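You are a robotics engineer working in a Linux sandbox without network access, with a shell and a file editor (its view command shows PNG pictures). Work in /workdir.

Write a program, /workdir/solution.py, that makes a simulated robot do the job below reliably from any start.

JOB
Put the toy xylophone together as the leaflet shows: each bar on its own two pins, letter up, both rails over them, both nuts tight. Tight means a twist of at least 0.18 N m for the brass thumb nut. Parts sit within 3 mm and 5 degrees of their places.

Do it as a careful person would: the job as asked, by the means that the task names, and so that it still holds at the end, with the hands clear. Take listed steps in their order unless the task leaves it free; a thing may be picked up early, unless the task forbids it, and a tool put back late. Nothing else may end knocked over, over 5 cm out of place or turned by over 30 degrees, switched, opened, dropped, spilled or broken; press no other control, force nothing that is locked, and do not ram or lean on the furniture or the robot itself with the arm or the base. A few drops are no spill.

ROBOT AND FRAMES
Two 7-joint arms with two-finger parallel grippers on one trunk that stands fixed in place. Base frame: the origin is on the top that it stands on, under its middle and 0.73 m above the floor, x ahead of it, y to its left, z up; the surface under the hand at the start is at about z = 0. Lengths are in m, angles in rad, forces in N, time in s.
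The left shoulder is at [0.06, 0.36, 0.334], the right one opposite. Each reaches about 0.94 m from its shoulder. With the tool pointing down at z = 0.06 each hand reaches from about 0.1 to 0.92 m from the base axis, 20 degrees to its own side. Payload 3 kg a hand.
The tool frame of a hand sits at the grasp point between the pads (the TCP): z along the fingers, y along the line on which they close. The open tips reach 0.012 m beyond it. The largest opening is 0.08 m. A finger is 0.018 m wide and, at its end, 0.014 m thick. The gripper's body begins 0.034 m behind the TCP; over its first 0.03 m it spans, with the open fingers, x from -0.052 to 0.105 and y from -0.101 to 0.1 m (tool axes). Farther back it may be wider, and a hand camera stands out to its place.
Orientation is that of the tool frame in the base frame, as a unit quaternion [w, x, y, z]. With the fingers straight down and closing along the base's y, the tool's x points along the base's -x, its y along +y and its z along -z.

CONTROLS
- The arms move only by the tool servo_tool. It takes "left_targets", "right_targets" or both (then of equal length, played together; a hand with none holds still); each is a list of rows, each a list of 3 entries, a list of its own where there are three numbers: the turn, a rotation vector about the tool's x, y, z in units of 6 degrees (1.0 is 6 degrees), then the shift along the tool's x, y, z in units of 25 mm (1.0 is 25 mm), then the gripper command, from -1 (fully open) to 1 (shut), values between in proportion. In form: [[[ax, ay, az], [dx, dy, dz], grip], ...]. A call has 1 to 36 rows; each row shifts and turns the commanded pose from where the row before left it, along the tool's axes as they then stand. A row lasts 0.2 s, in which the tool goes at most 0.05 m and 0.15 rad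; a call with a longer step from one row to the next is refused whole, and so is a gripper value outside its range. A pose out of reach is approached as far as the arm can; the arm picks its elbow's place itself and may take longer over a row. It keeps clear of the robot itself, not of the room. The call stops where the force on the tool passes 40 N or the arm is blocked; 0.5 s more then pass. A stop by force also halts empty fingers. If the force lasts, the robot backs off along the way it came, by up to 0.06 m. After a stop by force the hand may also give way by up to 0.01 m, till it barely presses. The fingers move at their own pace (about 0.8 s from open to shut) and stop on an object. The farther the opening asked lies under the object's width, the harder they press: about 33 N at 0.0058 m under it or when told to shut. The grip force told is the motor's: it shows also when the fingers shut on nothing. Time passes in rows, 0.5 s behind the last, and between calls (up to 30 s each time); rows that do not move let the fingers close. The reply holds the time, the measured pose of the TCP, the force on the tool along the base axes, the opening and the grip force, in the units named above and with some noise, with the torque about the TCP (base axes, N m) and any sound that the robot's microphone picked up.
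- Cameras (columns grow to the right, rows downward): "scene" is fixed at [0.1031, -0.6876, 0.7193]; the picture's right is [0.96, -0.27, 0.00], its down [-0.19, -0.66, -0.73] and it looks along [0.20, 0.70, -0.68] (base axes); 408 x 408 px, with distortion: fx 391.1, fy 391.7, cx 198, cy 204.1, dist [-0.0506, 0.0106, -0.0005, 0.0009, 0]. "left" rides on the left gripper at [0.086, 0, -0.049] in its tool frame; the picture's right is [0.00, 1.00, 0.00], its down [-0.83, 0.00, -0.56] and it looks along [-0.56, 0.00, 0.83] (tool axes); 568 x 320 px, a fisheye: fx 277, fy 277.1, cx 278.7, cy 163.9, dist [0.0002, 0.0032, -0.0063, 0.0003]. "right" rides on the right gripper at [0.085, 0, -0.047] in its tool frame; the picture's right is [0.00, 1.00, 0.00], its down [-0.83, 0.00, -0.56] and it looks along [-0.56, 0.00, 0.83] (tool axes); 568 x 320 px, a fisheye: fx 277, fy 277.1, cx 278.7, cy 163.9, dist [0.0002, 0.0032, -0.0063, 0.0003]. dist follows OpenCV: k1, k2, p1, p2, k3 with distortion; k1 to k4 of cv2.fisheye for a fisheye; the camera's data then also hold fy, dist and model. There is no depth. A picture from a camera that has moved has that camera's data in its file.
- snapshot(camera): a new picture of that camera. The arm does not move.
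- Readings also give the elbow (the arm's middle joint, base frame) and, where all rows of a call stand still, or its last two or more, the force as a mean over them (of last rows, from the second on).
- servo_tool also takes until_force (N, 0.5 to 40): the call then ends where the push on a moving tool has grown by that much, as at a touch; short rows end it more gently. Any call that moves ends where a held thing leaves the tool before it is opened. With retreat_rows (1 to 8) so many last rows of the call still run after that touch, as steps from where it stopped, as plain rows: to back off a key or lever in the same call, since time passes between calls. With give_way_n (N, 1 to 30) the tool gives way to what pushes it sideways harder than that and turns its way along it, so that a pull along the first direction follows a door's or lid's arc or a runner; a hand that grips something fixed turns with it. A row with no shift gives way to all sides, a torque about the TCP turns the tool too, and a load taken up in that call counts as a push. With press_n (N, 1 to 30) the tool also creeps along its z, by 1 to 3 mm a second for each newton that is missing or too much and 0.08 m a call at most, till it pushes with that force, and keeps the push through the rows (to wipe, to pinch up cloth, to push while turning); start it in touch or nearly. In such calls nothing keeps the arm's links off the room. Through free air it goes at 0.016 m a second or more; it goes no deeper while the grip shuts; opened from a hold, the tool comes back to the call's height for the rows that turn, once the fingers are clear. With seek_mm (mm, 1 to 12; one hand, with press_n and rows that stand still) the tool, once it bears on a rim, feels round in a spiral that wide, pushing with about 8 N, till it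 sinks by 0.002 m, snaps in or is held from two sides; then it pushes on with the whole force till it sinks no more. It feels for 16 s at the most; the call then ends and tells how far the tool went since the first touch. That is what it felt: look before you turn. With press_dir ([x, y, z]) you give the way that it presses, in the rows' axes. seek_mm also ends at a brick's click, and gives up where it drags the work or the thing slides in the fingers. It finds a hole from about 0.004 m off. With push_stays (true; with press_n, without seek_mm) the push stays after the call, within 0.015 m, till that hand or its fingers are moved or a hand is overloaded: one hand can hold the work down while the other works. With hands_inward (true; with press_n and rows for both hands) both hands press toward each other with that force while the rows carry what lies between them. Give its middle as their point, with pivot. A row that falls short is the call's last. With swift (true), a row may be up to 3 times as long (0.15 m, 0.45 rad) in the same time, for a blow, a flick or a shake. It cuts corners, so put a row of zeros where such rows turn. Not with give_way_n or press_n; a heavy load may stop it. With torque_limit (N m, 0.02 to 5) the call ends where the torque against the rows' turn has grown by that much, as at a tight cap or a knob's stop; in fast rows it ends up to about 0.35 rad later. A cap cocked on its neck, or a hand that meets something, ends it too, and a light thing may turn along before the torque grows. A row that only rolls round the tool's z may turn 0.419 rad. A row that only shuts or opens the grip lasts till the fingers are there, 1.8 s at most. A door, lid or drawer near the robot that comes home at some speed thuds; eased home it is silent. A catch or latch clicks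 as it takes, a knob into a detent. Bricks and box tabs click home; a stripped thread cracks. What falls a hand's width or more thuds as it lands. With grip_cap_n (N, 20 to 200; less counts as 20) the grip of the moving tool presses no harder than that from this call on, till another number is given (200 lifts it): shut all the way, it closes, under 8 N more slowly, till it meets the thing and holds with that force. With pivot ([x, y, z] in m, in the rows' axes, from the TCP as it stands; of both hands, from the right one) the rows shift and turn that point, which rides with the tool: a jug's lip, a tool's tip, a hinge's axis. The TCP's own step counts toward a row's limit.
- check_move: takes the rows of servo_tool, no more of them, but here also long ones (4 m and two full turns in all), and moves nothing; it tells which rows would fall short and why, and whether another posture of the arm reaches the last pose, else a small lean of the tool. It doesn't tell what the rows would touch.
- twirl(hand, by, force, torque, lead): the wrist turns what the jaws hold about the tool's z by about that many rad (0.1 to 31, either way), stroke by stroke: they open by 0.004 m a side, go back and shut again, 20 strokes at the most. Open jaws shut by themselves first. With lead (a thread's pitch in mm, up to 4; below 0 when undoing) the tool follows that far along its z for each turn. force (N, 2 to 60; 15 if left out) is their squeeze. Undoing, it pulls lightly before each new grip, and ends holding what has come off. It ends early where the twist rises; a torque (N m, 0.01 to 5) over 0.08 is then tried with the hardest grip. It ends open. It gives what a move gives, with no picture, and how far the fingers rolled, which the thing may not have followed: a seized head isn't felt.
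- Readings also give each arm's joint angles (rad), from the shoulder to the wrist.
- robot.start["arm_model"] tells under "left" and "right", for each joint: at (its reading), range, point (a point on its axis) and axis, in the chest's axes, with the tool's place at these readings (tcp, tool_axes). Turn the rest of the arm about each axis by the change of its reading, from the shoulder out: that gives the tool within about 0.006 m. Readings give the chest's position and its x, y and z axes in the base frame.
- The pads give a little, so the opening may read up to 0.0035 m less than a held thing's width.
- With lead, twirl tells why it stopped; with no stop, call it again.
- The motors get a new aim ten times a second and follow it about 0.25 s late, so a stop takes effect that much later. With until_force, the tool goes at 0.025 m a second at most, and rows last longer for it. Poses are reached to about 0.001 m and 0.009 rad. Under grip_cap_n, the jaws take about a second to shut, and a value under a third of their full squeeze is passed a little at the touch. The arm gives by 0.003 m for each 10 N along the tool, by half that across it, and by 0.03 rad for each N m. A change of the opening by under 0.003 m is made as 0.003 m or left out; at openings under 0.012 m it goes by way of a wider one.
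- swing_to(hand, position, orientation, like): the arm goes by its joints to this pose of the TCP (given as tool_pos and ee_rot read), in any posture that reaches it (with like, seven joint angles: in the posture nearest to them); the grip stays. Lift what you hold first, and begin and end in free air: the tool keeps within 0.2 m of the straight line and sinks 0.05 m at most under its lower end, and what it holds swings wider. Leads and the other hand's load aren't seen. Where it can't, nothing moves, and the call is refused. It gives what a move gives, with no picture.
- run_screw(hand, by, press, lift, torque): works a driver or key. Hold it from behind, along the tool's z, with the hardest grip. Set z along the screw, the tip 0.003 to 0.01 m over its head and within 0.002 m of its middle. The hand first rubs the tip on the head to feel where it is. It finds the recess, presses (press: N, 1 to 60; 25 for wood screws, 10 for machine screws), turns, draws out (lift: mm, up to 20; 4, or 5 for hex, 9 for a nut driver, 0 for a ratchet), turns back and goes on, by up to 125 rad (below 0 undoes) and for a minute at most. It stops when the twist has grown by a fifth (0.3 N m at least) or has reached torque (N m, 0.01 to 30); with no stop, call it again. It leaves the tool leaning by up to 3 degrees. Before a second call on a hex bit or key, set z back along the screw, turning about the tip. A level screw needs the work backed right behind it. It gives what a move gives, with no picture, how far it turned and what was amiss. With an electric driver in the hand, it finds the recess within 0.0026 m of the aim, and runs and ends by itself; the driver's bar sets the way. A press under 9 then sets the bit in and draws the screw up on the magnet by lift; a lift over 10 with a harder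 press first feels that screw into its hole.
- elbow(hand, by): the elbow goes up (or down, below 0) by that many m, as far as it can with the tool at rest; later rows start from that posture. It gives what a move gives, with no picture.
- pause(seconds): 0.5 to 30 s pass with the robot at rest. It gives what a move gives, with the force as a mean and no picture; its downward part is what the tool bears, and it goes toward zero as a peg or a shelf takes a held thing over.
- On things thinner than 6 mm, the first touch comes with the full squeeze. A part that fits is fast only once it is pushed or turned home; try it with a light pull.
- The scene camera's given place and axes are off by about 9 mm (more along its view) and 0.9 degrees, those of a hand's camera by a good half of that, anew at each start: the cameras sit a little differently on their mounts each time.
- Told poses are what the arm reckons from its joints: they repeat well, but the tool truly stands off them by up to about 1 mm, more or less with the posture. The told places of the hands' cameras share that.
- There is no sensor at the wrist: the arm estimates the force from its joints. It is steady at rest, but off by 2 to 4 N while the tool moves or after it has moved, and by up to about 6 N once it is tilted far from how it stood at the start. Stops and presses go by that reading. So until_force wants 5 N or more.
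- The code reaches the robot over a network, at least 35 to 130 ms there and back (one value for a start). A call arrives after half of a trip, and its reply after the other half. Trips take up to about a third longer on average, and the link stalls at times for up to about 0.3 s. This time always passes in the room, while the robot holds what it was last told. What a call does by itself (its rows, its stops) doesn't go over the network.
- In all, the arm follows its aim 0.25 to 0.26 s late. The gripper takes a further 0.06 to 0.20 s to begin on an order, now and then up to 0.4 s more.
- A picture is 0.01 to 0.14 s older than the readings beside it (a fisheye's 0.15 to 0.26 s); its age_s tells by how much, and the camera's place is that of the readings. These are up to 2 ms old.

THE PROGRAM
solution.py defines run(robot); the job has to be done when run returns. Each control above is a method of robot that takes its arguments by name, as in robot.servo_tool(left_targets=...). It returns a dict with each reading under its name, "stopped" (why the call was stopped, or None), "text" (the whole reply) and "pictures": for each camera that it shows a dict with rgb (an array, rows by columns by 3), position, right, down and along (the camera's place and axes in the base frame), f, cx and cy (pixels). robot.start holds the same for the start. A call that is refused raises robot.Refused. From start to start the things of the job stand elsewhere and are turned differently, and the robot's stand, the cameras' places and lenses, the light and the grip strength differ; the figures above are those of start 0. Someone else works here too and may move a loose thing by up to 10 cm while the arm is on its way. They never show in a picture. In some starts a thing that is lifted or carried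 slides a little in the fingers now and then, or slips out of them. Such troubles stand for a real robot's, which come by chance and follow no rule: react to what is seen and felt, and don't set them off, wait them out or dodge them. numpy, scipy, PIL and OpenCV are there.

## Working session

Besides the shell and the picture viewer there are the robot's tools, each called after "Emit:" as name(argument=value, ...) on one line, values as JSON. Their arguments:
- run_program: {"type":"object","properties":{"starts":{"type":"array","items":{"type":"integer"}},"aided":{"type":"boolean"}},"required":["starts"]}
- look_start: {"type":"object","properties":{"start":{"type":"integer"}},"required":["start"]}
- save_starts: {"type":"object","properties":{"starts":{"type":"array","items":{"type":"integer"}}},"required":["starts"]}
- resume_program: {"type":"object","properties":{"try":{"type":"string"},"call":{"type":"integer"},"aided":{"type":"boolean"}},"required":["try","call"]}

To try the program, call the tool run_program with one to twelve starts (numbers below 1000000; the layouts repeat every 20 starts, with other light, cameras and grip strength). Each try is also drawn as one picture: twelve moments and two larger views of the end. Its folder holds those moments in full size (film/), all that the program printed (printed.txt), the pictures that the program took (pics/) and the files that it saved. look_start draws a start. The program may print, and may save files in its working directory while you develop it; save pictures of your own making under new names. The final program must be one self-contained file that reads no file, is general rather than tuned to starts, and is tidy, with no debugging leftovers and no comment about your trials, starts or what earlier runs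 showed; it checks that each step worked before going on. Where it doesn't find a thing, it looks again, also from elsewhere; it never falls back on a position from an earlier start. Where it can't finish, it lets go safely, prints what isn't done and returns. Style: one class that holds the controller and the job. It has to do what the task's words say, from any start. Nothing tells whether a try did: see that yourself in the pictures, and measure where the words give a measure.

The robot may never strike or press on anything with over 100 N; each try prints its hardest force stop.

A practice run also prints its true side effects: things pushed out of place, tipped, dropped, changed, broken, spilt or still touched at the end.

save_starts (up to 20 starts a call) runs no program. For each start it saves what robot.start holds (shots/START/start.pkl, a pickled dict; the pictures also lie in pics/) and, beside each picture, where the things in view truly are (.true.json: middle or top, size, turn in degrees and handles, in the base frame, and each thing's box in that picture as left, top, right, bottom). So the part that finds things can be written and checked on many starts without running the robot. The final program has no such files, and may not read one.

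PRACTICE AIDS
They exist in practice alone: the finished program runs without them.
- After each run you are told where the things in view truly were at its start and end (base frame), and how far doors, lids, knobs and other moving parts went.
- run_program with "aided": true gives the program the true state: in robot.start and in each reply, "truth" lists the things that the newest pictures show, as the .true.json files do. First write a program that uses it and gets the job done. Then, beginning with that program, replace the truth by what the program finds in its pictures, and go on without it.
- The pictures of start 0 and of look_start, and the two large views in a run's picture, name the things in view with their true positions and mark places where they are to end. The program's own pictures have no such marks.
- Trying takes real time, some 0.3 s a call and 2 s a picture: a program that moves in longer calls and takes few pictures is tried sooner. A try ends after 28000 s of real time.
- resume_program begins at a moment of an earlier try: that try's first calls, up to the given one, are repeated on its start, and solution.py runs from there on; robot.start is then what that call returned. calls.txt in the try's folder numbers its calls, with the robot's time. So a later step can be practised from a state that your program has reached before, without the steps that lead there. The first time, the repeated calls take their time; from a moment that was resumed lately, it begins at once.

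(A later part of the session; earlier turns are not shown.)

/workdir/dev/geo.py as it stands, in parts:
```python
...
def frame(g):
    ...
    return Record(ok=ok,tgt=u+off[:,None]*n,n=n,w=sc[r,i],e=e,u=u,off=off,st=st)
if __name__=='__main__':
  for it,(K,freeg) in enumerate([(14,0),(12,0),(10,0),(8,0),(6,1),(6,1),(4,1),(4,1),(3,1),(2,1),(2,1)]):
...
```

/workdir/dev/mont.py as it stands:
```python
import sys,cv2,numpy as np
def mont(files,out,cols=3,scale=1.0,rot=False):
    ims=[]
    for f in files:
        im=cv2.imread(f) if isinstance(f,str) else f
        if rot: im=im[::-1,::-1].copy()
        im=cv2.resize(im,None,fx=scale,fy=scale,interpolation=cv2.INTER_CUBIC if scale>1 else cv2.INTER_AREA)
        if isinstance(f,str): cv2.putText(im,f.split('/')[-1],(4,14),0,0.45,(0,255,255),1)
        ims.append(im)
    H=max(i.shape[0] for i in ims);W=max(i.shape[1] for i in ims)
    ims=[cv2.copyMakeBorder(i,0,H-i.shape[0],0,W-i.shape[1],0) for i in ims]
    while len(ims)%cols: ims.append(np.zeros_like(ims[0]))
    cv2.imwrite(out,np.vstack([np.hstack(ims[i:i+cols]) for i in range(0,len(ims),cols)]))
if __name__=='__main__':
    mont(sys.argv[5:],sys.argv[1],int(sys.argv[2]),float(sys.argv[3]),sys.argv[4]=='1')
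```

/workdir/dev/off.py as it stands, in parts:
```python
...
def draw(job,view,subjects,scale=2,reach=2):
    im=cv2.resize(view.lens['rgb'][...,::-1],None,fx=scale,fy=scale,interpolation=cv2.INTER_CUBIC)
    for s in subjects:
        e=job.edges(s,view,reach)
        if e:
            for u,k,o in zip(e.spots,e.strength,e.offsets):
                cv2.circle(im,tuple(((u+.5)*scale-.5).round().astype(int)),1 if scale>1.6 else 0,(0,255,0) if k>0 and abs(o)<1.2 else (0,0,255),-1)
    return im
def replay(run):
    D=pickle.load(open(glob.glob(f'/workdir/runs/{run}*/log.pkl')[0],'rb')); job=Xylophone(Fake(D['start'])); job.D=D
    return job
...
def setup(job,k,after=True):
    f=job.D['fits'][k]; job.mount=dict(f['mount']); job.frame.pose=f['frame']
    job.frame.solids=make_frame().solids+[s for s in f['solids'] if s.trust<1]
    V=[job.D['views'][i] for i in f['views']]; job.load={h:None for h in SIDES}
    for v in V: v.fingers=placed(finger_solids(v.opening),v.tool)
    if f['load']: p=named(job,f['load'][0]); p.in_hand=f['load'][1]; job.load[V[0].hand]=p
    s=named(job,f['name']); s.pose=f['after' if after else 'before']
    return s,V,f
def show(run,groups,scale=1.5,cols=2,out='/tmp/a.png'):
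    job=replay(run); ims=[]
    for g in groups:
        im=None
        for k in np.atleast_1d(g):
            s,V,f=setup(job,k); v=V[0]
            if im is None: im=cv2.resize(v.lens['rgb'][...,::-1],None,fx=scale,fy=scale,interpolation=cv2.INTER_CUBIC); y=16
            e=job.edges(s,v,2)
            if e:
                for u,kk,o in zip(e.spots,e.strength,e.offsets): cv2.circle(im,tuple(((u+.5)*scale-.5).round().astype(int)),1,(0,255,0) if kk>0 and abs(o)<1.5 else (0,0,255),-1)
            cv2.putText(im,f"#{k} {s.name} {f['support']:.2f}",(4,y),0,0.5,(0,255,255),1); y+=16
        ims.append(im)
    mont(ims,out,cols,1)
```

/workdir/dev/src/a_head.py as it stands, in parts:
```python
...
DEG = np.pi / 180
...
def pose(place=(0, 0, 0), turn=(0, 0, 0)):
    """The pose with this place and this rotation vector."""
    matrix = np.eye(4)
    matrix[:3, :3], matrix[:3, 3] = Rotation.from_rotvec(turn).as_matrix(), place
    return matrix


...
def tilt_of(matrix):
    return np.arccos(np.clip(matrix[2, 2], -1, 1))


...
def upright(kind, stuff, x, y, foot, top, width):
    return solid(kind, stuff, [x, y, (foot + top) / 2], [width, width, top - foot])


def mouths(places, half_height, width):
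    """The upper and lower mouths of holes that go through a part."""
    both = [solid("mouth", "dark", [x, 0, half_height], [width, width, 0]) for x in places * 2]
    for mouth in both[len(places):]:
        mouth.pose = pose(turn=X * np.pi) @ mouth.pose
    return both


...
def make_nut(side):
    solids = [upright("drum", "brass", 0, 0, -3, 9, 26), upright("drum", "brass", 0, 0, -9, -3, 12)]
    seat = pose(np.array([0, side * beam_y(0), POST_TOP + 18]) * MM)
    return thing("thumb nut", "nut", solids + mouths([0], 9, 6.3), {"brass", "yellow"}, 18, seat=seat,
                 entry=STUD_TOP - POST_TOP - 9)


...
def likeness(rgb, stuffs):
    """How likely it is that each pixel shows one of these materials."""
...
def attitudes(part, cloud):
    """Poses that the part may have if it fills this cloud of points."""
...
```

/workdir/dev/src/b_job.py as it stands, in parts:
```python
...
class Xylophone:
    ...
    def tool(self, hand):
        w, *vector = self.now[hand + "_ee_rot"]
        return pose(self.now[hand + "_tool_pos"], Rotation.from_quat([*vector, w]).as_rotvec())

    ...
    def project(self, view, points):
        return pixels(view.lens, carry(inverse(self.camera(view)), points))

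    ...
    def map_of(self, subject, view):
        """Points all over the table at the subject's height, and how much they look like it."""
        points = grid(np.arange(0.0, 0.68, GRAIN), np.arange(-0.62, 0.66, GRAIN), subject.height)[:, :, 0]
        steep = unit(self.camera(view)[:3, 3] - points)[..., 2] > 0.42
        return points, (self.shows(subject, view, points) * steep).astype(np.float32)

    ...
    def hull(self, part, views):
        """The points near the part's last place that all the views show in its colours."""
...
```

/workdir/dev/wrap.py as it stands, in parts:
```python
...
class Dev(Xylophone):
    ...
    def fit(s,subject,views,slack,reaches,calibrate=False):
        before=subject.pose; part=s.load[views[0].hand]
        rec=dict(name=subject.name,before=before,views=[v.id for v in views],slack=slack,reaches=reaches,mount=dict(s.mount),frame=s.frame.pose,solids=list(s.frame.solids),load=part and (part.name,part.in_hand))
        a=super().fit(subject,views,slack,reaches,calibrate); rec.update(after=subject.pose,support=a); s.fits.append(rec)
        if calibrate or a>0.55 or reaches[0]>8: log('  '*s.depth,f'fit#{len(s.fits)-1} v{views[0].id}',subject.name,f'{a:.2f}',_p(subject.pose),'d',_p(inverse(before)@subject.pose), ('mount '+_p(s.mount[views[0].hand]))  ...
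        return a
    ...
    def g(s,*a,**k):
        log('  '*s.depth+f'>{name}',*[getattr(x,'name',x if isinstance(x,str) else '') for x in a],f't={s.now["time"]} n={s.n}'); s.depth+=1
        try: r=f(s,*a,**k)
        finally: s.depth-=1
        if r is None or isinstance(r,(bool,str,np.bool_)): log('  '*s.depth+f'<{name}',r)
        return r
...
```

```bash
cd /workdir && awk '/^NUT/{c++} c>=2' runs/012_start7/out.txt | awk '/line_up/{d=1} d' | cut -c1-420; echo; awk '/line_up/{d=1} d' runs/012_start8/out.txt | grep -v "^left\|^right\|^chest" | cut -c1-260 | head -32
```

```text
>line_up left thumb nut t=255.7 n=155
   travel left 3 [237.7  58.9 114.7] q [-0.3 -0.8  1.6  2.8  1.3  0.9  1.1] risk [0.5] calls 7 cpu 1.4
      TRUTH [('frame', [0.273, 0.063, 0.035], 0, -85.0), ('nut', [0.237, 0.057, 0.106], 0, -62.0), ('nut', [0.408, -0.321, 0.017], 0, 78.0)]
   fit#122 v32 thumb nut 0.87 [238.   59.4 104.7] r[-0.6  0.3 95.1] d [ 0.6 -0.2  0.6] r[0.  0.5 0. ] 
   fit#123 v32 frame 0.92 [273.4  63.5  -0.2] r[  0.   -0.  -84.9] d [-1.5  1.3 -0.2] r[ 0.  0. -0.] 
   slide True [238.6  59.7 102.7] err [0.  0.  0.3] [0.05, 0.12, 0.01] F [0.9, -0.4, 1.2] op 0.0252 q [-0.3 -0.8  1.6  2.8  1.3  0.9  1.1]
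      TRUTH [('frame', [0.273, 0.063, 0.035], 0, -85.0), ('nut', [0.237, 0.058, 0.094], 1, -62.0), ('nut', [0.408, -0.321, 0.017], 0, 78.0)]
   fit#124 v33 thumb nut 0.91 [238.2  60.   92.6] r[ 0.1 -0.  95.1] d [ 0.1  0.4 -0.3] r[-0.   0.1 -0. ] 
   fit#125 v33 frame 0.93 [273.3  63.6  -0.4] r[  0.    0.  -84.8] d [-0.1 -0.1 -0.4] r[0. 0. 0.] 
   slide True [238.9  59.7  93.9] err [-0.1  0.3 -0.3] [0.05, 0.07, -0.1] F [0.4, 0.4, 0.5] op 0.0252 q [-0.4 -0.8  1.7  2.8  1.3  0.8  1. ]
      TRUTH [('frame', [0.273, 0.063, 0.035], 0, -85.0), ('nut', [0.237, 0.058, 0.085], 1, -62.0), ('nut', [0.408, -0.321, 0.017], 0, 78.0)]
   fit#126 v34 thumb nut 0.90 [238.5  60.8  83.8] r[ 0.2 -0.1 95.1] d [-0.   0.   0.3] r[ 0.  -0.1 -0. ] 
   fit#127 v34 frame 0.91 [273.2  63.6  -0.2] r[  0.   -0.  -84.8] d [-0.  -0.1 -0.2] r[0. 0. 0.] 
   slide True [238.7  59.8  90.3] err [0.4 0.5 0.6] [-0.35, 0.37, 0.5] F [1.4, -0.2, 0.1] op 0.0252 q [-0.4 -0.8  1.7  2.8  1.3  0.8  1. ]
 STOP servo_tool stopped in row 7 (left hand): the force on the tool changed by as much as was asked; the commanded pose now lies on the row's line, as far along as the tool got
 slide False [238.7  59.8  82.8] err [-0.3 -0.4  3.8] [-0.15, -0.04, 0.14] F [0.0, 0.0, 0.9] op 0.0252 q [-0.4 -0.8  1.7  2.7  1.3  0.8  1. ]
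above seat 11.326166248950178 entry 12.5
      TRUTH [('frame', [0.273, 0.063, 0.035], 0, -85.0), ('nut', [0.237, 0.058, 0.078], 0, -62.0), ('nut', [0.408, -0.321, 0.017], 0, 78.0)]
TWIRL {'by': 6.3, 'lead': 1.0, 'torque': 0.25} [237.9  59.9  86.4] time: 296.3
left_tool_pos: [0.2379, 0.0599, 0.0864]
left_ee_ ... [('stopped', None), ('time', 296.3), ('stopped in row 9 (left hand)', "the force on the tool changed by as much as was asked; the commanded pose now lies on the row's line, as far along as the tool got"), ('stopped in row 7 (left hand)', "the force on the tool changed by as much as was asked; the commanded pose now lies on the row's line, as far along as the tool got"), ('fingers rolled', 6.301), ('strok
time: 296.3
left_tool_pos: [0.2379, 0.0599, 0.0864]
left_ee_rot: [-0.003, 0.91, 0.415, 0.005]
left_wrist_force: [0.2, 0.3, 1.4]
left_mean force: [0.52, 0.38, 1.21]
left_wrist_torque: [-0.16, -0.06, -0.09]
left_opening: 0.0403
left_grasp_force: 0.0
left_joint angles: [-0.672, -0.169, 1.857, 2.848, 0.555, 0.293, -1.632]
left_elbow: [0.0491, 0.25, 0.6422]
right_tool_pos: [0.4617, -0.4208, 0.3616]
right_ee_rot: [-0.003, 0.001, 1.0, 0.0]
right_wrist_force: [0.1, -0.3, -1.4]
right_mean force: [0.13, -0.28, -1.36]
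right_wrist_torque: [0.28, 0.14, 0.05]
right_opening: 0.0799
right_grasp_force: 0.0
right_joint angles: [-0.147, -0.452, -0.003, 2.454, -0.002, 1.147, -0.147]
right_elbow: [-0.0029, -0.351, 0.6541]
chest position: [-0.0, -0.0001, 0.334]
chest axes: [[1.0, 0.0, 0.0], [0.0, 1.0, 0.0], [0.0, 0.0, 1.0]]
fingers rolled: 6.301
strokes: 3
      TRUTH [('frame', [0.272, 0.063, 0.035], 0, -85.0), ('nut', [0.238, 0.06, 0.072], 0, -63.0), ('nut', [0.408, -0.321, 0.017], 0, 78.0)]
TWIRL {'by': 6.3, 'lead': 1.0, 'torque': 0.25} [238.6  60.9  86.2] time: 326.7
left_tool_pos: [0.2386, 0.0609, 0.0862]
left_ee_ ... [('stopped', None), ('time', 326.7), ('stopped in row 9 (left hand)', "the force on the tool changed by as much as was asked; the commanded pose now lies on the row's line, as far along as the tool got"), ('stopped in row 7 (left hand)', "the force on the tool changed by as much as was asked; the commanded pose now lies on the row's line, as far along as the tool got"), ('fingers rolled', 6.301), ('strok
      TRUTH [('frame', [0.273, 0.057, 0.035], 0, -98.0), ('nut', [0.239, 0.062, 0.071], 0, -58.0), ('nut', [0.408, -0.321, 0.017], 0, 78.0)]
TWIRL {'by': 6.3, 'lead': 1.0, 'torque': 0.25} [238.9  62.9  86.7] time: 357.5
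left_tool_pos: [0.2389, 0.0629, 0.0867]
left_ee_ ... [('stopped', None), ('time', 357.5), ('stopped in row 9 (left hand)', "the force on the tool changed by as much as was asked; the commanded pose now lies on the row's line, as far along as the tool got"), ('stopped in row 7 (left hand)', "the force on the tool changed by as much as was asked; the commanded pose now lies on the row's line, as far along as the tool got"), ('fingers rolled', 6.301), ('strok
      TRUTH [('frame', [0.274, 0.057, 0.035], 0, -102.0), ('nut', [0.24, 0.064, 0.07], 0, -58.0), ('nut', [0.408, -0.321, 0.017], 0, 78.0)]
TWIRL {'by': 6.3, 'lead': 1.0, 'torque': 0.25} [238.7  63.4  85.9] time: 387.6
left_tool_pos: [0.2387, 0.0634, 0.0859]
left_ee_ ... [('stopped', None), ('time', 387.6), ('stopped in row 9 (left hand)', "the force on the tool changed by as much as was asked; the commanded pose now lies on the row's line, as far along as the tool got"), ('stopped in row 7 (left hand)', "the force on the tool changed by as much as was asked; the commanded pose now lies on the row's line, as far along as the tool got"), ('fingers rolled', 6.301), ('strok
      TRUTH [('frame', [0.273, 0.054, 0.035], 0, -108.0), ('nut', [0.24, 0.065, 0.069], 0, -59.0), ('nut', [0.408, -0.321, 0.017], 0, 78.0)]
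 slide True [238.7  63.3 115. ] err [-0.3  0.2 -0.3] [-0.06, -0.15, -0.0] F [0.6, 0.5, 0.7] op 0.0 q [-0.1 -0.2  1.3  2.9  0.5  0.4 -1.7]
      TRUTH [('frame', [0.274, 0.052, 0.035], 0, -108.0), ('nut', [0.241, 0.063, 0.069], 0, -59.0), ('nut', [0.408, -0.321, 0.017], 0, 78.0)]

>line_up right thumb nut t=190.1 n=119
   travel right 2 [308.2  -1.8 115.5] q [-0.7 -0.8  1.8  2.5  1.1  0.8  1.3] risk [0.2] calls 1 cpu 1.2
      TRUTH [('frame', [0.275, 0.002, 0.035], 0, -93.0), ('nut', [0.479, 0.311, 0.017], 0, -45.0), ('nut', [0.309, -0.001, 0.106], 0, -19.0)]
   fit#103 v26 thumb nut 0.88 [308.9  -1.6 105.1] r[-0.   0.3 26.1] d [ 1.  -0.   0.3] r[ 0.   0.1 -0. ] 
   fit#104 v26 frame 0.90 [273.    1.7   0.1] r[ -0.4  -0.1 -93.7] d [-1.5 -0.3  0.1] r[-0.2 -0.3 -0.1] 
   slide True [307.1  -0.6 103.1] err [ 0.2 -0.3 -0.9] [0.11, -0.03, 0.47] F [-0.5, -1.9, 1.6] op 0.0248 q [-0.7 -0.8  1.8  2.5  1.2  0.8  1.3]
      TRUTH [('frame', [0.275, 0.002, 0.035], 0, -93.0), ('nut', [0.479, 0.311, 0.017], 0, -45.0), ('nut', [0.308, 0.0, 0.094], 0, -18.0)]
   fit#105 v27 thumb nut 0.87 [308.6  -0.3  92.5] r[-0.1  0.2 26.8] d [ 0.3 -0.   0.2] r[0. 0. 0.] 
   fit#106 v27 frame 0.91 [273.5   1.9  -0.1] r[ -0.5  -0.  -93.7] d [-0.2  0.4 -0.1] r[-0.3 -0.3 -0. ] 
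   slide True [307.3  -0.5  93.7] err [0.1 0.3 0.7] [-0.32, -0.18, -0.19] F [0.5, -0.9, 1.4] op 0.0248 q [-0.7 -0.8  1.9  2.5  1.2  0.8  1.3]
      TRUTH [('frame', [0.275, 0.002, 0.035], 0, -93.0), ('nut', [0.479, 0.311, 0.017], 0, -45.0), ('nut', [0.308, 0.001, 0.085], 1, -19.0)]
   fit#107 v28 thumb nut 0.87 [308.4   0.3  84.2] r[-0.7  0.7 26.2] d [-0.2  0.1  0. ] r[-0.   0.5 -0. ] 
   fit#108 v28 frame 0.91 [273.5   2.   -0.1] r[ -0.4  -0.  -93.7] d [-0.1 -0.  -0.1] r[-0.2 -0.3  0. ] 
   slide True [307.4  -0.5  90.1] err [ 0.2 -0.5  0.5] [0.19, -0.08, -0.09] F [1.0, 0.1, -0.4] op 0.0248 q [-0.8 -0.8  1.9  2.5  1.2  0.8  1.3]
 STOP servo_tool stopped in row 5 (right hand): the force on the tool changed by as much as was asked; the commanded pose now lies on the row's line, as far along as the tool got
 slide False [307.4  -0.5  82.6] err [-0.2  0.1  4.4] [0.19, -0.08, -0.09] F [0.4, -0.9, 2.2] op 0.0248 q [-0.8 -0.8  1.9  2.5  1.2  0.8  1.3]
above seat 11.880168709879582 entry 12.5
      TRUTH [('frame', [0.275, 0.002, 0.035], 0, -93.0), ('nut', [0.479, 0.311, 0.017], 0, -45.0), ('nut', [0.308, 0.0, 0.078], 1, -19.0)]
 STOP twirl the grip shut on nothing
TWIRL {'by': 6.3, 'lead': 1.0, 'torque': 0.25} [307.3  -0.6  83.6] time: 217.8
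time: 217.8
fingers rolled: 0.0
strokes: 0
stopped: the grip shut on nothing
      TRUTH [('frame', [0.275, 0.002, 0.035], 0, -93.0), ('nut', [0.479, 0.311, 0.017], 0, -45.0), ('nut', [0.284, 0.023, 0.009], 180, 110.0)]
 STOP twirl the jaws are shut, and hold nothing
TWIRL {'by': 6.3, 'lead': 1.0, 'torque': 0.25} [307.3  -0.6  83.6] time: 221.0
      TRUTH [('frame', [0.275, 0.002, 0.035], 0, -93.0), ('nut', [0.479, 0.311, 0.017], 0, -45.0), ('nut', [0.284, 0.023, 0.009], 180, 110.0)]
 STOP twirl the jaws are shut, and hold nothing
TWIRL {'by': 6.3, 'lead': 1.0, 'torque': 0.25} [307.3  -0.6  83.6] time: 224.2
      TRUTH [('frame', [0.275, 0.002, 0.035], 0, -93.0), ('nut', [0.479, 0.311, 0.017], 0, -45.0), ('nut', [0.284, 0.023, 0.009], 180, 110.0)]
 STOP twirl the jaws are shut, and hold nothing
```

```bash
cd /workdir && awk '/^NUT/{c++} c>=2' runs/012_start5/out.txt | head -16 | cut -c1-200; grep leaflet runs/012*/out.txt;  awk '/^NUT/{c++} c>=2' runs/012_start15/out.txt | head -8 | cut -c1-200; grep -A14 ">measure" runs/012_start15/out.txt | head -16 | cut -c1-170
```

```text
NUT [ 409.3 -345.9   17.4] r[ 0.5  0.2 -0. ] 0.5820722106797144
>pick thumb nut t=107.5 n=73
   travel left 0 [506.8 325.4 114.8] q [-0.   0.4  0.1  2.1  0.   1.3  0.1] risk [0.] calls 2 cpu 1.6
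      TRUTH [('frame', [0.296, 0.012, 0.035], 0, -94.0), ('nut', [0.5, 0.326, 0.011], 44, 80.0), ('nut', [0.409, -0.346, 0.017], 0, -140.0)]
   fit#88 v18 thumb nut 0.92 [500.1 325.6  10. ] r[-0.4 45.   0.1] d [ 0.1 -0.3 -0.8] r[-0.   0.1 -0. ] 
   slide True [506.5 325.6  53.2] err [0.6 0.3 0.1] [-0.43, 0.09, -0.04] F [0.9, 0.0, -1.5] op 0.04 q [-0.   0.5  0.1  2.1 -0.   1.1  0.1]
      TRUTH [('frame', [0.296, 0.012, 0.035], 0, -94.0), ('nut', [0.5, 0.326, 0.011], 44, 80.0), ('nut', [0.409, -0.346, 0.017], 0, -140.0)]
   fit#89 v19 thumb nut 0.94 [500.6 325.8   9.6] r[-0.5 45.   0.2] d [0.6 0.3 0.2] r[-0.1 -0.1  0. ] 
   STOP servo_tool stopped in row 3 (left hand): the arm was blocked (hand on something outside); the commanded pose is now the measured one
   slide False [507.  325.9  17.9] err [ 1.3 -0.2 30.9] [-0.31, -0.43, -0.02] F [0.1, 0.9, 0.2] op 0.04 q [-0.   0.5  0.1  2.1 -0.   1.1  0.1]
   slide True [508.3 325.7 115. ] err [-0.3 -0.4 -0.4] [0.0, -0.0, -0.0] F [-1.2, -3.0, -1.7] op 0.04 q [-0.   0.4  0.1  2.1  0.   1.2  0.1]
<pick None
>pick thumb nut t=127.3 n=86
   travel left 0 [507.1 325.5 114.4] q [-0.   0.4  0.1  2.1  0.   1.3  0.1] risk [0.] calls 1 cpu 1.7
      TRUTH [('frame', [0.296, 0.012, 0.035], 0, -94.0), ('nut', [0.5, 0.326, 0.011], 44, 80.0), ('nut', [0.409, -0.346, 0.017], 0, -140.0)]
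   fit#90 v20 thumb nut 0.91 [500.3 325.7   9. ] r[-0.5 45.1  0.2] d [ 0.2 -0.2 -0.7] r[-0.   0.1 -0. ] 
runs/012_start15/out.txt:leaflet [517.5  20.    0. ] r[0. 0. 0.]
runs/012_start5/out.txt:leaflet [512.5 -22.5   0. ] r[0. 0. 0.]
runs/012_start7/out.txt:leaflet [520.  40.   0.] r[0. 0. 0.]
runs/012_start8/out.txt:leaflet [510.  -27.5   0. ] r[0. 0. 0.]
NUT [ 404.9 -188.5   16.7] r[-0.9 -0.1 -0. ] 0.8651738104620955
>pick thumb nut t=124.9 n=91
   travel left None [462.1 421.1 361.4] q [-0.1 -0.5 -0.   2.5 -0.   1.1 -0.1] risk [0.] calls 0 cpu 1.2
   travel left None [462.1 421.1 361.4] q [-0.1 -0.5 -0.   2.5 -0.   1.1 -0.1] risk [0.] calls 0 cpu 2.9
Traceback (most recent call last):
  File "solution.py", line 1188, in run
    try: main(job)
         ~~~~^^^^^
>measure thumb nut t=77.4 n=52
   travel left 0 [471.  181.4 124.7] q [-1.2 -0.9  1.7  2.5  1.2  1.   0.7] risk [0.] calls 3 cpu 0.3
      TRUTH [('frame', [0.325, 0.026, 0.035], 0, 8.0), ('nut', [0.474, 0.182, 0.013], 90, -4.0), ('nut', [0.405, -0.188, 0.017], 0, -100.0)]
   travel left 1 [471.6 180.9 124.7] q [-1.2 -0.9  1.7  2.5  1.2  1.   0. ] risk [0.] calls 1 cpu 0.3
      TRUTH [('frame', [0.325, 0.026, 0.035], 0, 8.0), ('nut', [0.474, 0.182, 0.013], 90, -4.0), ('nut', [0.405, -0.188, 0.017], 0, -100.0)]
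   travel left 1 [470.2 178.4 124.3] q [-1.2 -0.9  1.7  2.5  1.2  1.  -1.5] risk [0.] calls 1 cpu 0.3
      TRUTH [('frame', [0.325, 0.026, 0.035], 0, 8.0), ('nut', [0.474, 0.182, 0.013], 90, -4.0), ('nut', [0.405, -0.188, 0.017], 0, -100.0)]
   fit#67 v12 thumb nut 0.56 [472.7 183.3  15.3] r[ 65.9  62.7 -74.6] d [3.4 0.7 1.2] r[ 2.8 -7.2 -0.1] 
<measure True
NUT [472.7 183.3  15.3] r[ 65.9  62.7 -74.6] 82.83107279893959
>measure thumb nut t=94.8 n=64
   swing 0 tilt 9 9 0 rot 16 z 0.31 0.13 0.13 dev 0.02 [-0.6 -0.8  1.   2.5  0.9  1.1 -1. ] [-0.3 -0.3  0.6  0.1  0.5  0.  -0.5] [ 405.4 -186.2  125.1] err 0.20
   travel right 1 [ 404.1 -186.2  124.9] q [-1.  -0.4  1.6  2.7  0.8  0.6 -2.1] risk [0.2] calls 9 cpu 0.7
      TRUTH [('frame', [0.325, 0.026, 0.035], 0, 8.0), ('nut', [0.474, 0.182, 0.013], 90, -4.0), ('nut', [0.405, -0.188, 0.017], 0, -100.0)]
   travel right 1 [ 406.5 -186.7  125. ] q [-1.  -0.9  1.6  2.7  1.3  1.  -0.8] risk [0.1] calls 2 cpu 0.3
      TRUTH [('frame', [0.325, 0.026, 0.035], 0, 8.0), ('nut', [0.474, 0.182, 0.013], 90, -4.0), ('nut', [0.405, -0.188, 0.017], 0, -100.0)]
```

```bash
cd /workdir/dev && cat > t7.py <<'E'
from off import *
ims=[]
job=replay('012_start5'); V=job.D['views']; job.frame.pose=job.D['fits'][0]['after']
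P,S=job.map_of(job.leaflet,V[1]); ims+=[V[1].lens['rgb'][...,::-1].copy(),cv2.resize(((S[::-1,::-1]+0.4)*255).astype(np.uint8),(568,320))[...,None].repeat(3,2),V[19].lens['rgb'][...,::-1].copy()]
job=replay('012_start15'); s,W,f=setup(job,67); print(s.pose); ims+=[draw(job,v,[s],1) for v in W]
job=replay('012_start7'); 
for k in (124,126):
    s,W,f=setup(job,k); ims+=[draw(job,W[0],[s],2)[320:,284:852]]
ims.append(job.D['views'][36].lens['rgb'][...,::-1].copy())
mont(ims,'/tmp/a.png',3,1)
E
python3 t7.py
```

```text
[[-0.    1.   -0.05  0.47]
 [-0.12 -0.05 -0.99  0.18]
 [-0.99  0.    0.12  0.02]
 [ 0.    0.    0.    1.  ]]
```

View /tmp/a.png

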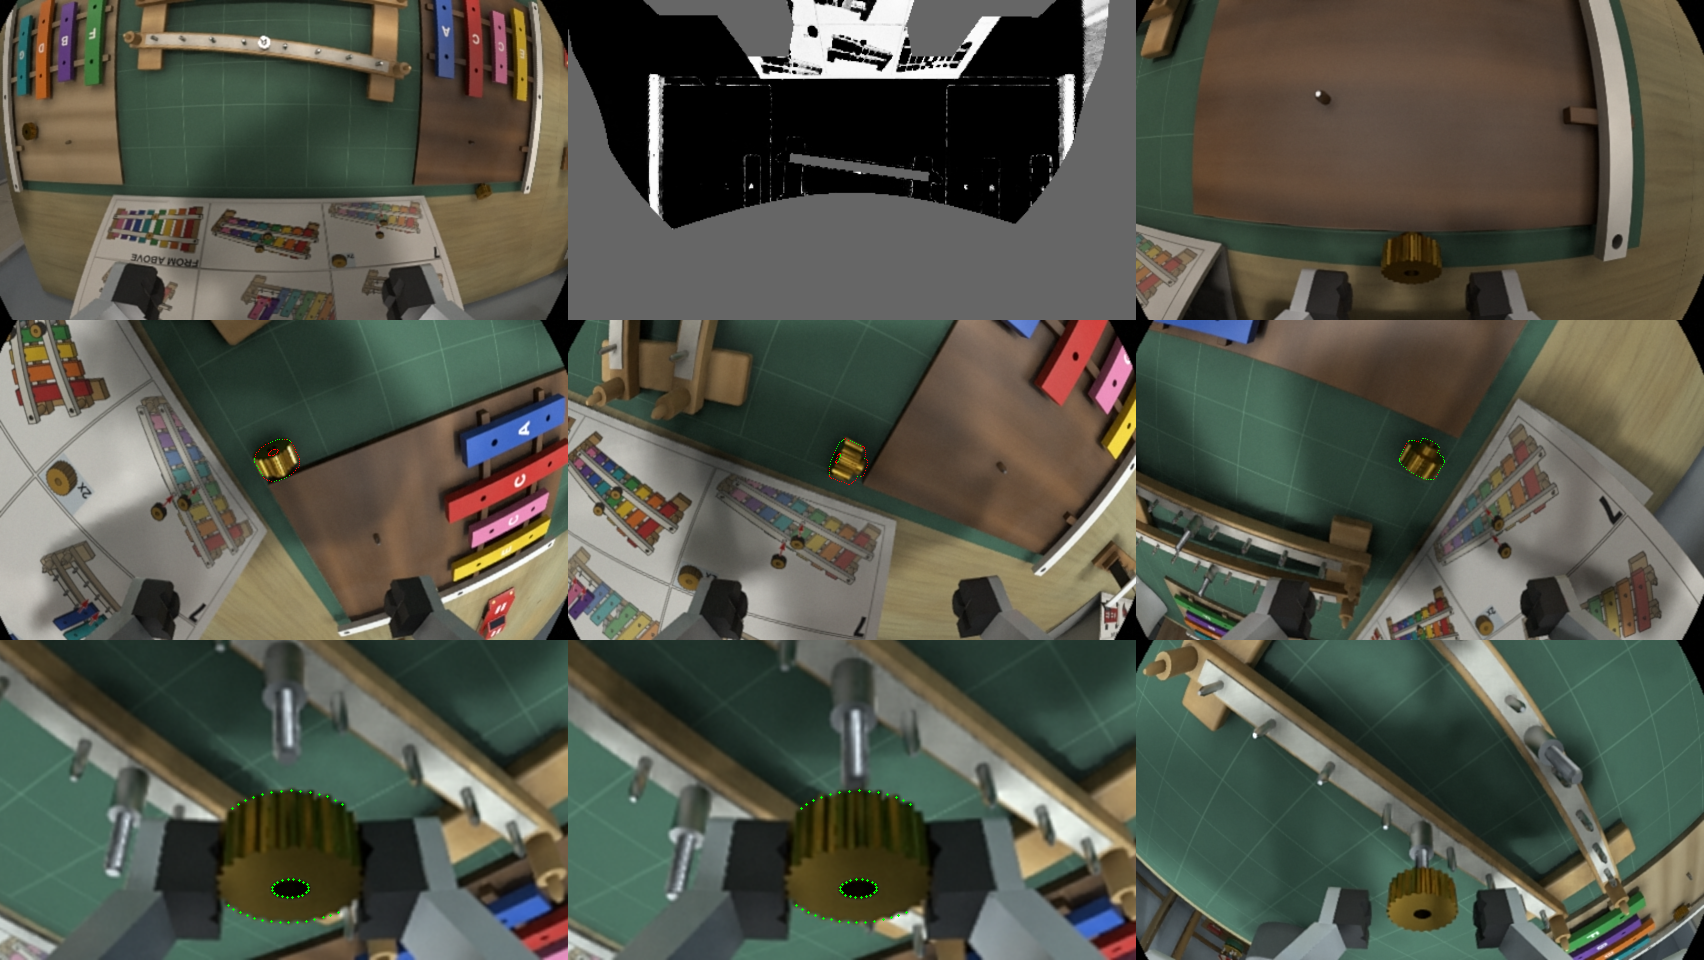

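```bash
cd /workdir/dev && cat > t8.py <<'E'
import off,re
from off import *
data=[]
for run in ('012_start5','012_start7','012_start8','012_start15'):
    job=replay(run); TR=[eval(l.split('TRUTH')[1]) for l in open(f'/workdir/runs/{run}/out.txt') if 'TRUTH' in l]
    assert len(TR)==len(job.D['views']); job.TR=TR; best={}
    for k,f in enumerate(job.D['fits']):
        if 'nut' in f['name']:
            key=tuple(f['views'])
            if key not in best or f['support']>job.D['fits'][best[key]]['support']: best[key]=k
    for key,k in best.items():
        f=job.D['fits'][k]; t=min([x for x in TR[key[-1]] if x[0]=='nut'],key=lambda x:np.linalg.norm(x[1]-f['after'][:3,3]))
        data.append((job,k,t,run))
if __name__=='__main__':
  for dia,top,bot,md in ((26,9,-3,6.3),(25.4,9,-3,6.3),(25.0,9,-3,6.3),(25.4,9,-2.5,6.3),(25.4,9,-3.5,6.3),(25.4,9,-3,6.0),(25.4,9,-3,6.6)):
    out={}; S=[]
    for job,k,t,run in data:
        s,W,f=setup(job,k)
        if f['support']<0.6: continue
        s.solids=[upright("drum","brass",0,0,bot,top,dia),upright("drum","brass",0,0,-9,bot,12)]+mouths([0],9,md)
        S.append(job.fit(s,W,(5,5,5,3,3,1),(3,3,2,2,2)))
        e=(s.pose[:3,3]-t[1])*1000; key='hand' if f['load'] else 'multi' if len(W)>1 else 'single'
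        out.setdefault(key,[]).append(e@W[0].tool[:3,:3] if len(W)==1 else e)
    print(dia,top,bot,md,round(np.mean(S),3),{k:(len(v),np.mean(v,0).round(1),np.std(v,0).round(1)) for k,v in out.items()})
  for job,k,t,run in data:
    f=job.D['fits'][k]
    if len(f['views'])>1: print(run,k,round(f['support'],2),(f['after'][:3,3]-t[1])*1000,round(tilt_of(f['after'])/DEG),t[2], sorted([round(g['support'],2) for g in job.D['fits'] if g['views']==f['views']])[::-1][:8])
E
python3 t8.py | sed 's/array//g'
```

```text
26 9 -3 6.3 0.902 {'multi': (10, ([-0.1, -0. , -0.5]), ([0.7, 0.5, 0.7])), 'single': (19, ([-1.4, -0.1,  1.8]), ([0.7, 0.6, 0.8])), 'hand': (6, ([-1.2,  0.3,  0.9]), ([1.1, 0.4, 0.3]))}
25.4 9 -3 6.3 0.909 {'multi': (10, ([-0.1, -0.1, -0.3]), ([0.6, 0.5, 0.8])), 'single': (19, ([-0.3, -0.1,  0.6]), ([0.6, 0.6, 0.6])), 'hand': (6, ([-0.5,  0.3,  0.5]), ([1.1, 0.3, 0.2]))}
25.0 9 -3 6.3 0.909 {'multi': (10, ([-0.2, -0.1, -0.2]), ([0.6, 0.6, 0.8])), 'single': (19, ([ 0.2, -0.2,  0. ]), ([0.4, 0.6, 0.5])), 'hand': (6, ([-0.1,  0.2,  0.3]), ([0.9, 0.4, 0.2]))}
25.4 9 -2.5 6.3 0.91 {'multi': (10, ([-0.2, -0. , -0.3]), ([0.6, 0.5, 0.7])), 'single': (19, ([ 0.1, -0.2,  0.3]), ([0.5, 0.6, 0.6])), 'hand': (6, ([-0. ,  0.2,  0.3]), ([0.8, 0.4, 0.3]))}
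25.4 9 -3.5 6.3 0.907 {'multi': (10, ([-0.1, -0. , -0.3]), ([0.7, 0.5, 0.8])), 'single': (19, ([-0.8, -0.1,  1. ]), ([0.5, 0.6, 0.5])), 'hand': (6, ([-1.5,  0.3,  1. ]), ([1. , 0.4, 0.3]))}
25.4 9 -3 6.0 0.908 {'multi': (10, ([-0.1, -0.1, -0.3]), ([0.6, 0.5, 0.8])), 'single': (19, ([-0.3, -0.2,  0.6]), ([0.6, 0.6, 0.6])), 'hand': (6, ([-0.5,  0.3,  0.5]), ([1.1, 0.3, 0.2]))}
25.4 9 -3 6.6 0.908 {'multi': (10, ([-0.1, -0.1, -0.3]), ([0.6, 0.5, 0.8])), 'single': (19, ([-0.4, -0.2,  0.7]), ([0.6, 0.6, 0.6])), 'hand': (6, ([-0.8,  0.2,  0.7]), ([1. , 0.4, 0.2]))}
012_start5 54 0.89 [ 0.57 -0.15 -0.38] 45 44 [0.89, 0.52, 0.5, 0.5, 0.48, 0.48, 0.48, 0.47]
012_start5 70 0.93 [0.26 0.07 0.44] 1 0 [0.93, 0.81, 0.65, 0.64, 0.64, 0.6, 0.6, 0.59]
012_start7 54 0.84 [ 0.59  0.73 -1.08] 89 90 [0.84, 0.59, 0.53, 0.52, 0.49, 0.48, 0.46, 0.46]
012_start7 62 0.89 [-1.38 -0.16 -0.13] 1 0 [0.89, 0.71, 0.62, 0.61, 0.59, 0.58, 0.57, 0.55]
012_start7 88 0.92 [ 0.43  0.72 -0.55] 43 41 [0.92, 0.87, 0.66, 0.63, 0.61, 0.59, 0.59, 0.58]
012_start7 102 0.89 [0.4  0.46 0.48] 2 0 [0.89, 0.75, 0.66, 0.65, 0.58, 0.57, 0.57, 0.56]
012_start8 45 0.92 [-0.26 -0.28 -0.11] 0 0 [0.92, 0.78, 0.61, 0.59, 0.58, 0.56, 0.55, 0.54]
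012_start8 66 0.88 [-0.69 -0.37 -0.89] 46 45 [0.88, 0.72, 0.68, 0.54, 0.5, 0.49, 0.46, 0.45]
012_start8 83 0.9 [-0.93 -0.82 -1.76] 1 0 [0.9, 0.73, 0.57, 0.57, 0.56, 0.56, 0.55, 0.55]
012_start15 67 0.56 [-1.33  1.3   2.33] 83 90 [0.56, 0.47, 0.45, 0.44, 0.43, 0.42, 0.42, 0.41]
012_start15 69 0.92 [-0.14 -0.54 -0.25] 1 0 [0.92, 0.72, 0.63, 0.59, 0.58, 0.57, 0.55, 0.55]
```

```bash
cd /workdir/dev && sed -i 's/upright("drum", "brass", 0, 0, -3, 9, 26), upright("drum", "brass", 0, 0, -9, -3, 12)/upright("drum", "brass", 0, 0, -2.8, 9, 25.2), upright("drum", "brass", 0, 0, -9, -2.8, 12)/' src/a_head.py && cat > t9.py <<'E'
from t8 import *
ims=[]
for job,k,t,run in data:
    s,W,f=setup(job,k)
    if len(W)<2: continue
    c=job.hull(s,W); line=f"{run} {t[2]} {len(c)} {((c.mean(0)-t[1])*1000).round(1)}"
    for slack,reaches in (((4,4,4,10,10,3),(8,5,3,3,2)),((6,6,6,20,20,3),(12,9,7,5,4,3,2))):
        R=[]
        for g in attitudes(s,c):
            s.pose=g; R.append((round(job.fit(s,W,slack,reaches),2),round(tilt_of(s.pose)/DEG)))
        line+=f' {sorted(R)[::-1][:4]}'
    print(line)
    if run=='012_start15' and t[2]==90 or t[2]==44:
        for v in W:
            u=job.project(v,np.array(t[1])).round().astype(int); rgb=v.lens['rgb'][u[1]-40:u[1]+40,u[0]-40:u[0]+40]
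            ims+=[cv2.resize(rgb[...,::-1],None,fx=3,fy=3,interpolation=cv2.INTER_CUBIC),cv2.resize((likeness(rgb.astype(float),s.looks)*255).astype(np.uint8)[...,None].repeat(3,2),None,fx=3,fy=3)]
mont(ims,'/tmp/a.png',6,1)
E
python3 t9.py
```

```text
012_start5 44 4190 [2.9 0.  2.6] [(0.92, 44), (0.53, 90), (0.53, 40), (0.52, 172)] [(0.93, 44), (0.92, 44), (0.92, 44), (0.56, 169)]
012_start5 0 4596 [ 1.2 -0.2  3.7] [(0.96, 1), (0.76, 177), (0.65, 44), (0.64, 98)] [(0.96, 3), (0.96, 3), (0.96, 2), (0.96, 1)]
012_start7 90 3702 [3.9 0.4 2. ] [(0.87, 90), (0.62, 87), (0.55, 92), (0.54, 48)] [(0.88, 90), (0.58, 92), (0.56, 87), (0.54, 49)]
012_start7 0 7258 [-0.6 -0.   2.8] [(0.93, 1), (0.74, 175), (0.64, 40), (0.58, 97)] [(0.94, 3), (0.94, 3), (0.93, 3), (0.93, 3)]
012_start7 41 4746 [-4.3  1.3  5.2] [(0.95, 41), (0.92, 41), (0.65, 0), (0.63, 176)] [(0.95, 41), (0.95, 41), (0.95, 41), (0.94, 44)]
012_start7 0 4657 [0.5 0.8 7.3] [(0.94, 1), (0.74, 176), (0.61, 44), (0.6, 36)] [(0.95, 2), (0.94, 3), (0.94, 3), (0.94, 3)]
012_start8 0 5987 [ 0.6 -0.3  4.9] [(0.93, 1), (0.73, 179), (0.63, 43), (0.57, 34)] [(0.95, 2), (0.95, 2), (0.94, 2), (0.94, 1)]
012_start8 45 3416 [1.8 0.  1.5] [(0.87, 45), (0.73, 43), (0.58, 179), (0.56, 39)] [(0.88, 46), (0.86, 46), (0.66, 72), (0.59, 173)]
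012_start8 0 3684 [-0.7 -0.2  5.5] [(0.92, 1), (0.73, 176), (0.55, 43), (0.53, 36)] [(0.92, 1), (0.91, 4), (0.91, 4), (0.91, 2)]
012_start15 90 2438 [-1.9  0.   5.5] [(0.49, 42), (0.47, 90), (0.46, 41), (0.45, 96)] [(0.8, 90), (0.52, 77), (0.51, 85), (0.49, 45)]
012_start15 0 5674 [-0.4 -0.3  3.4] [(0.94, 0), (0.72, 179), (0.62, 39), (0.6, 32)] [(0.94, 2), (0.94, 2), (0.94, 2), (0.94, 2)]
```

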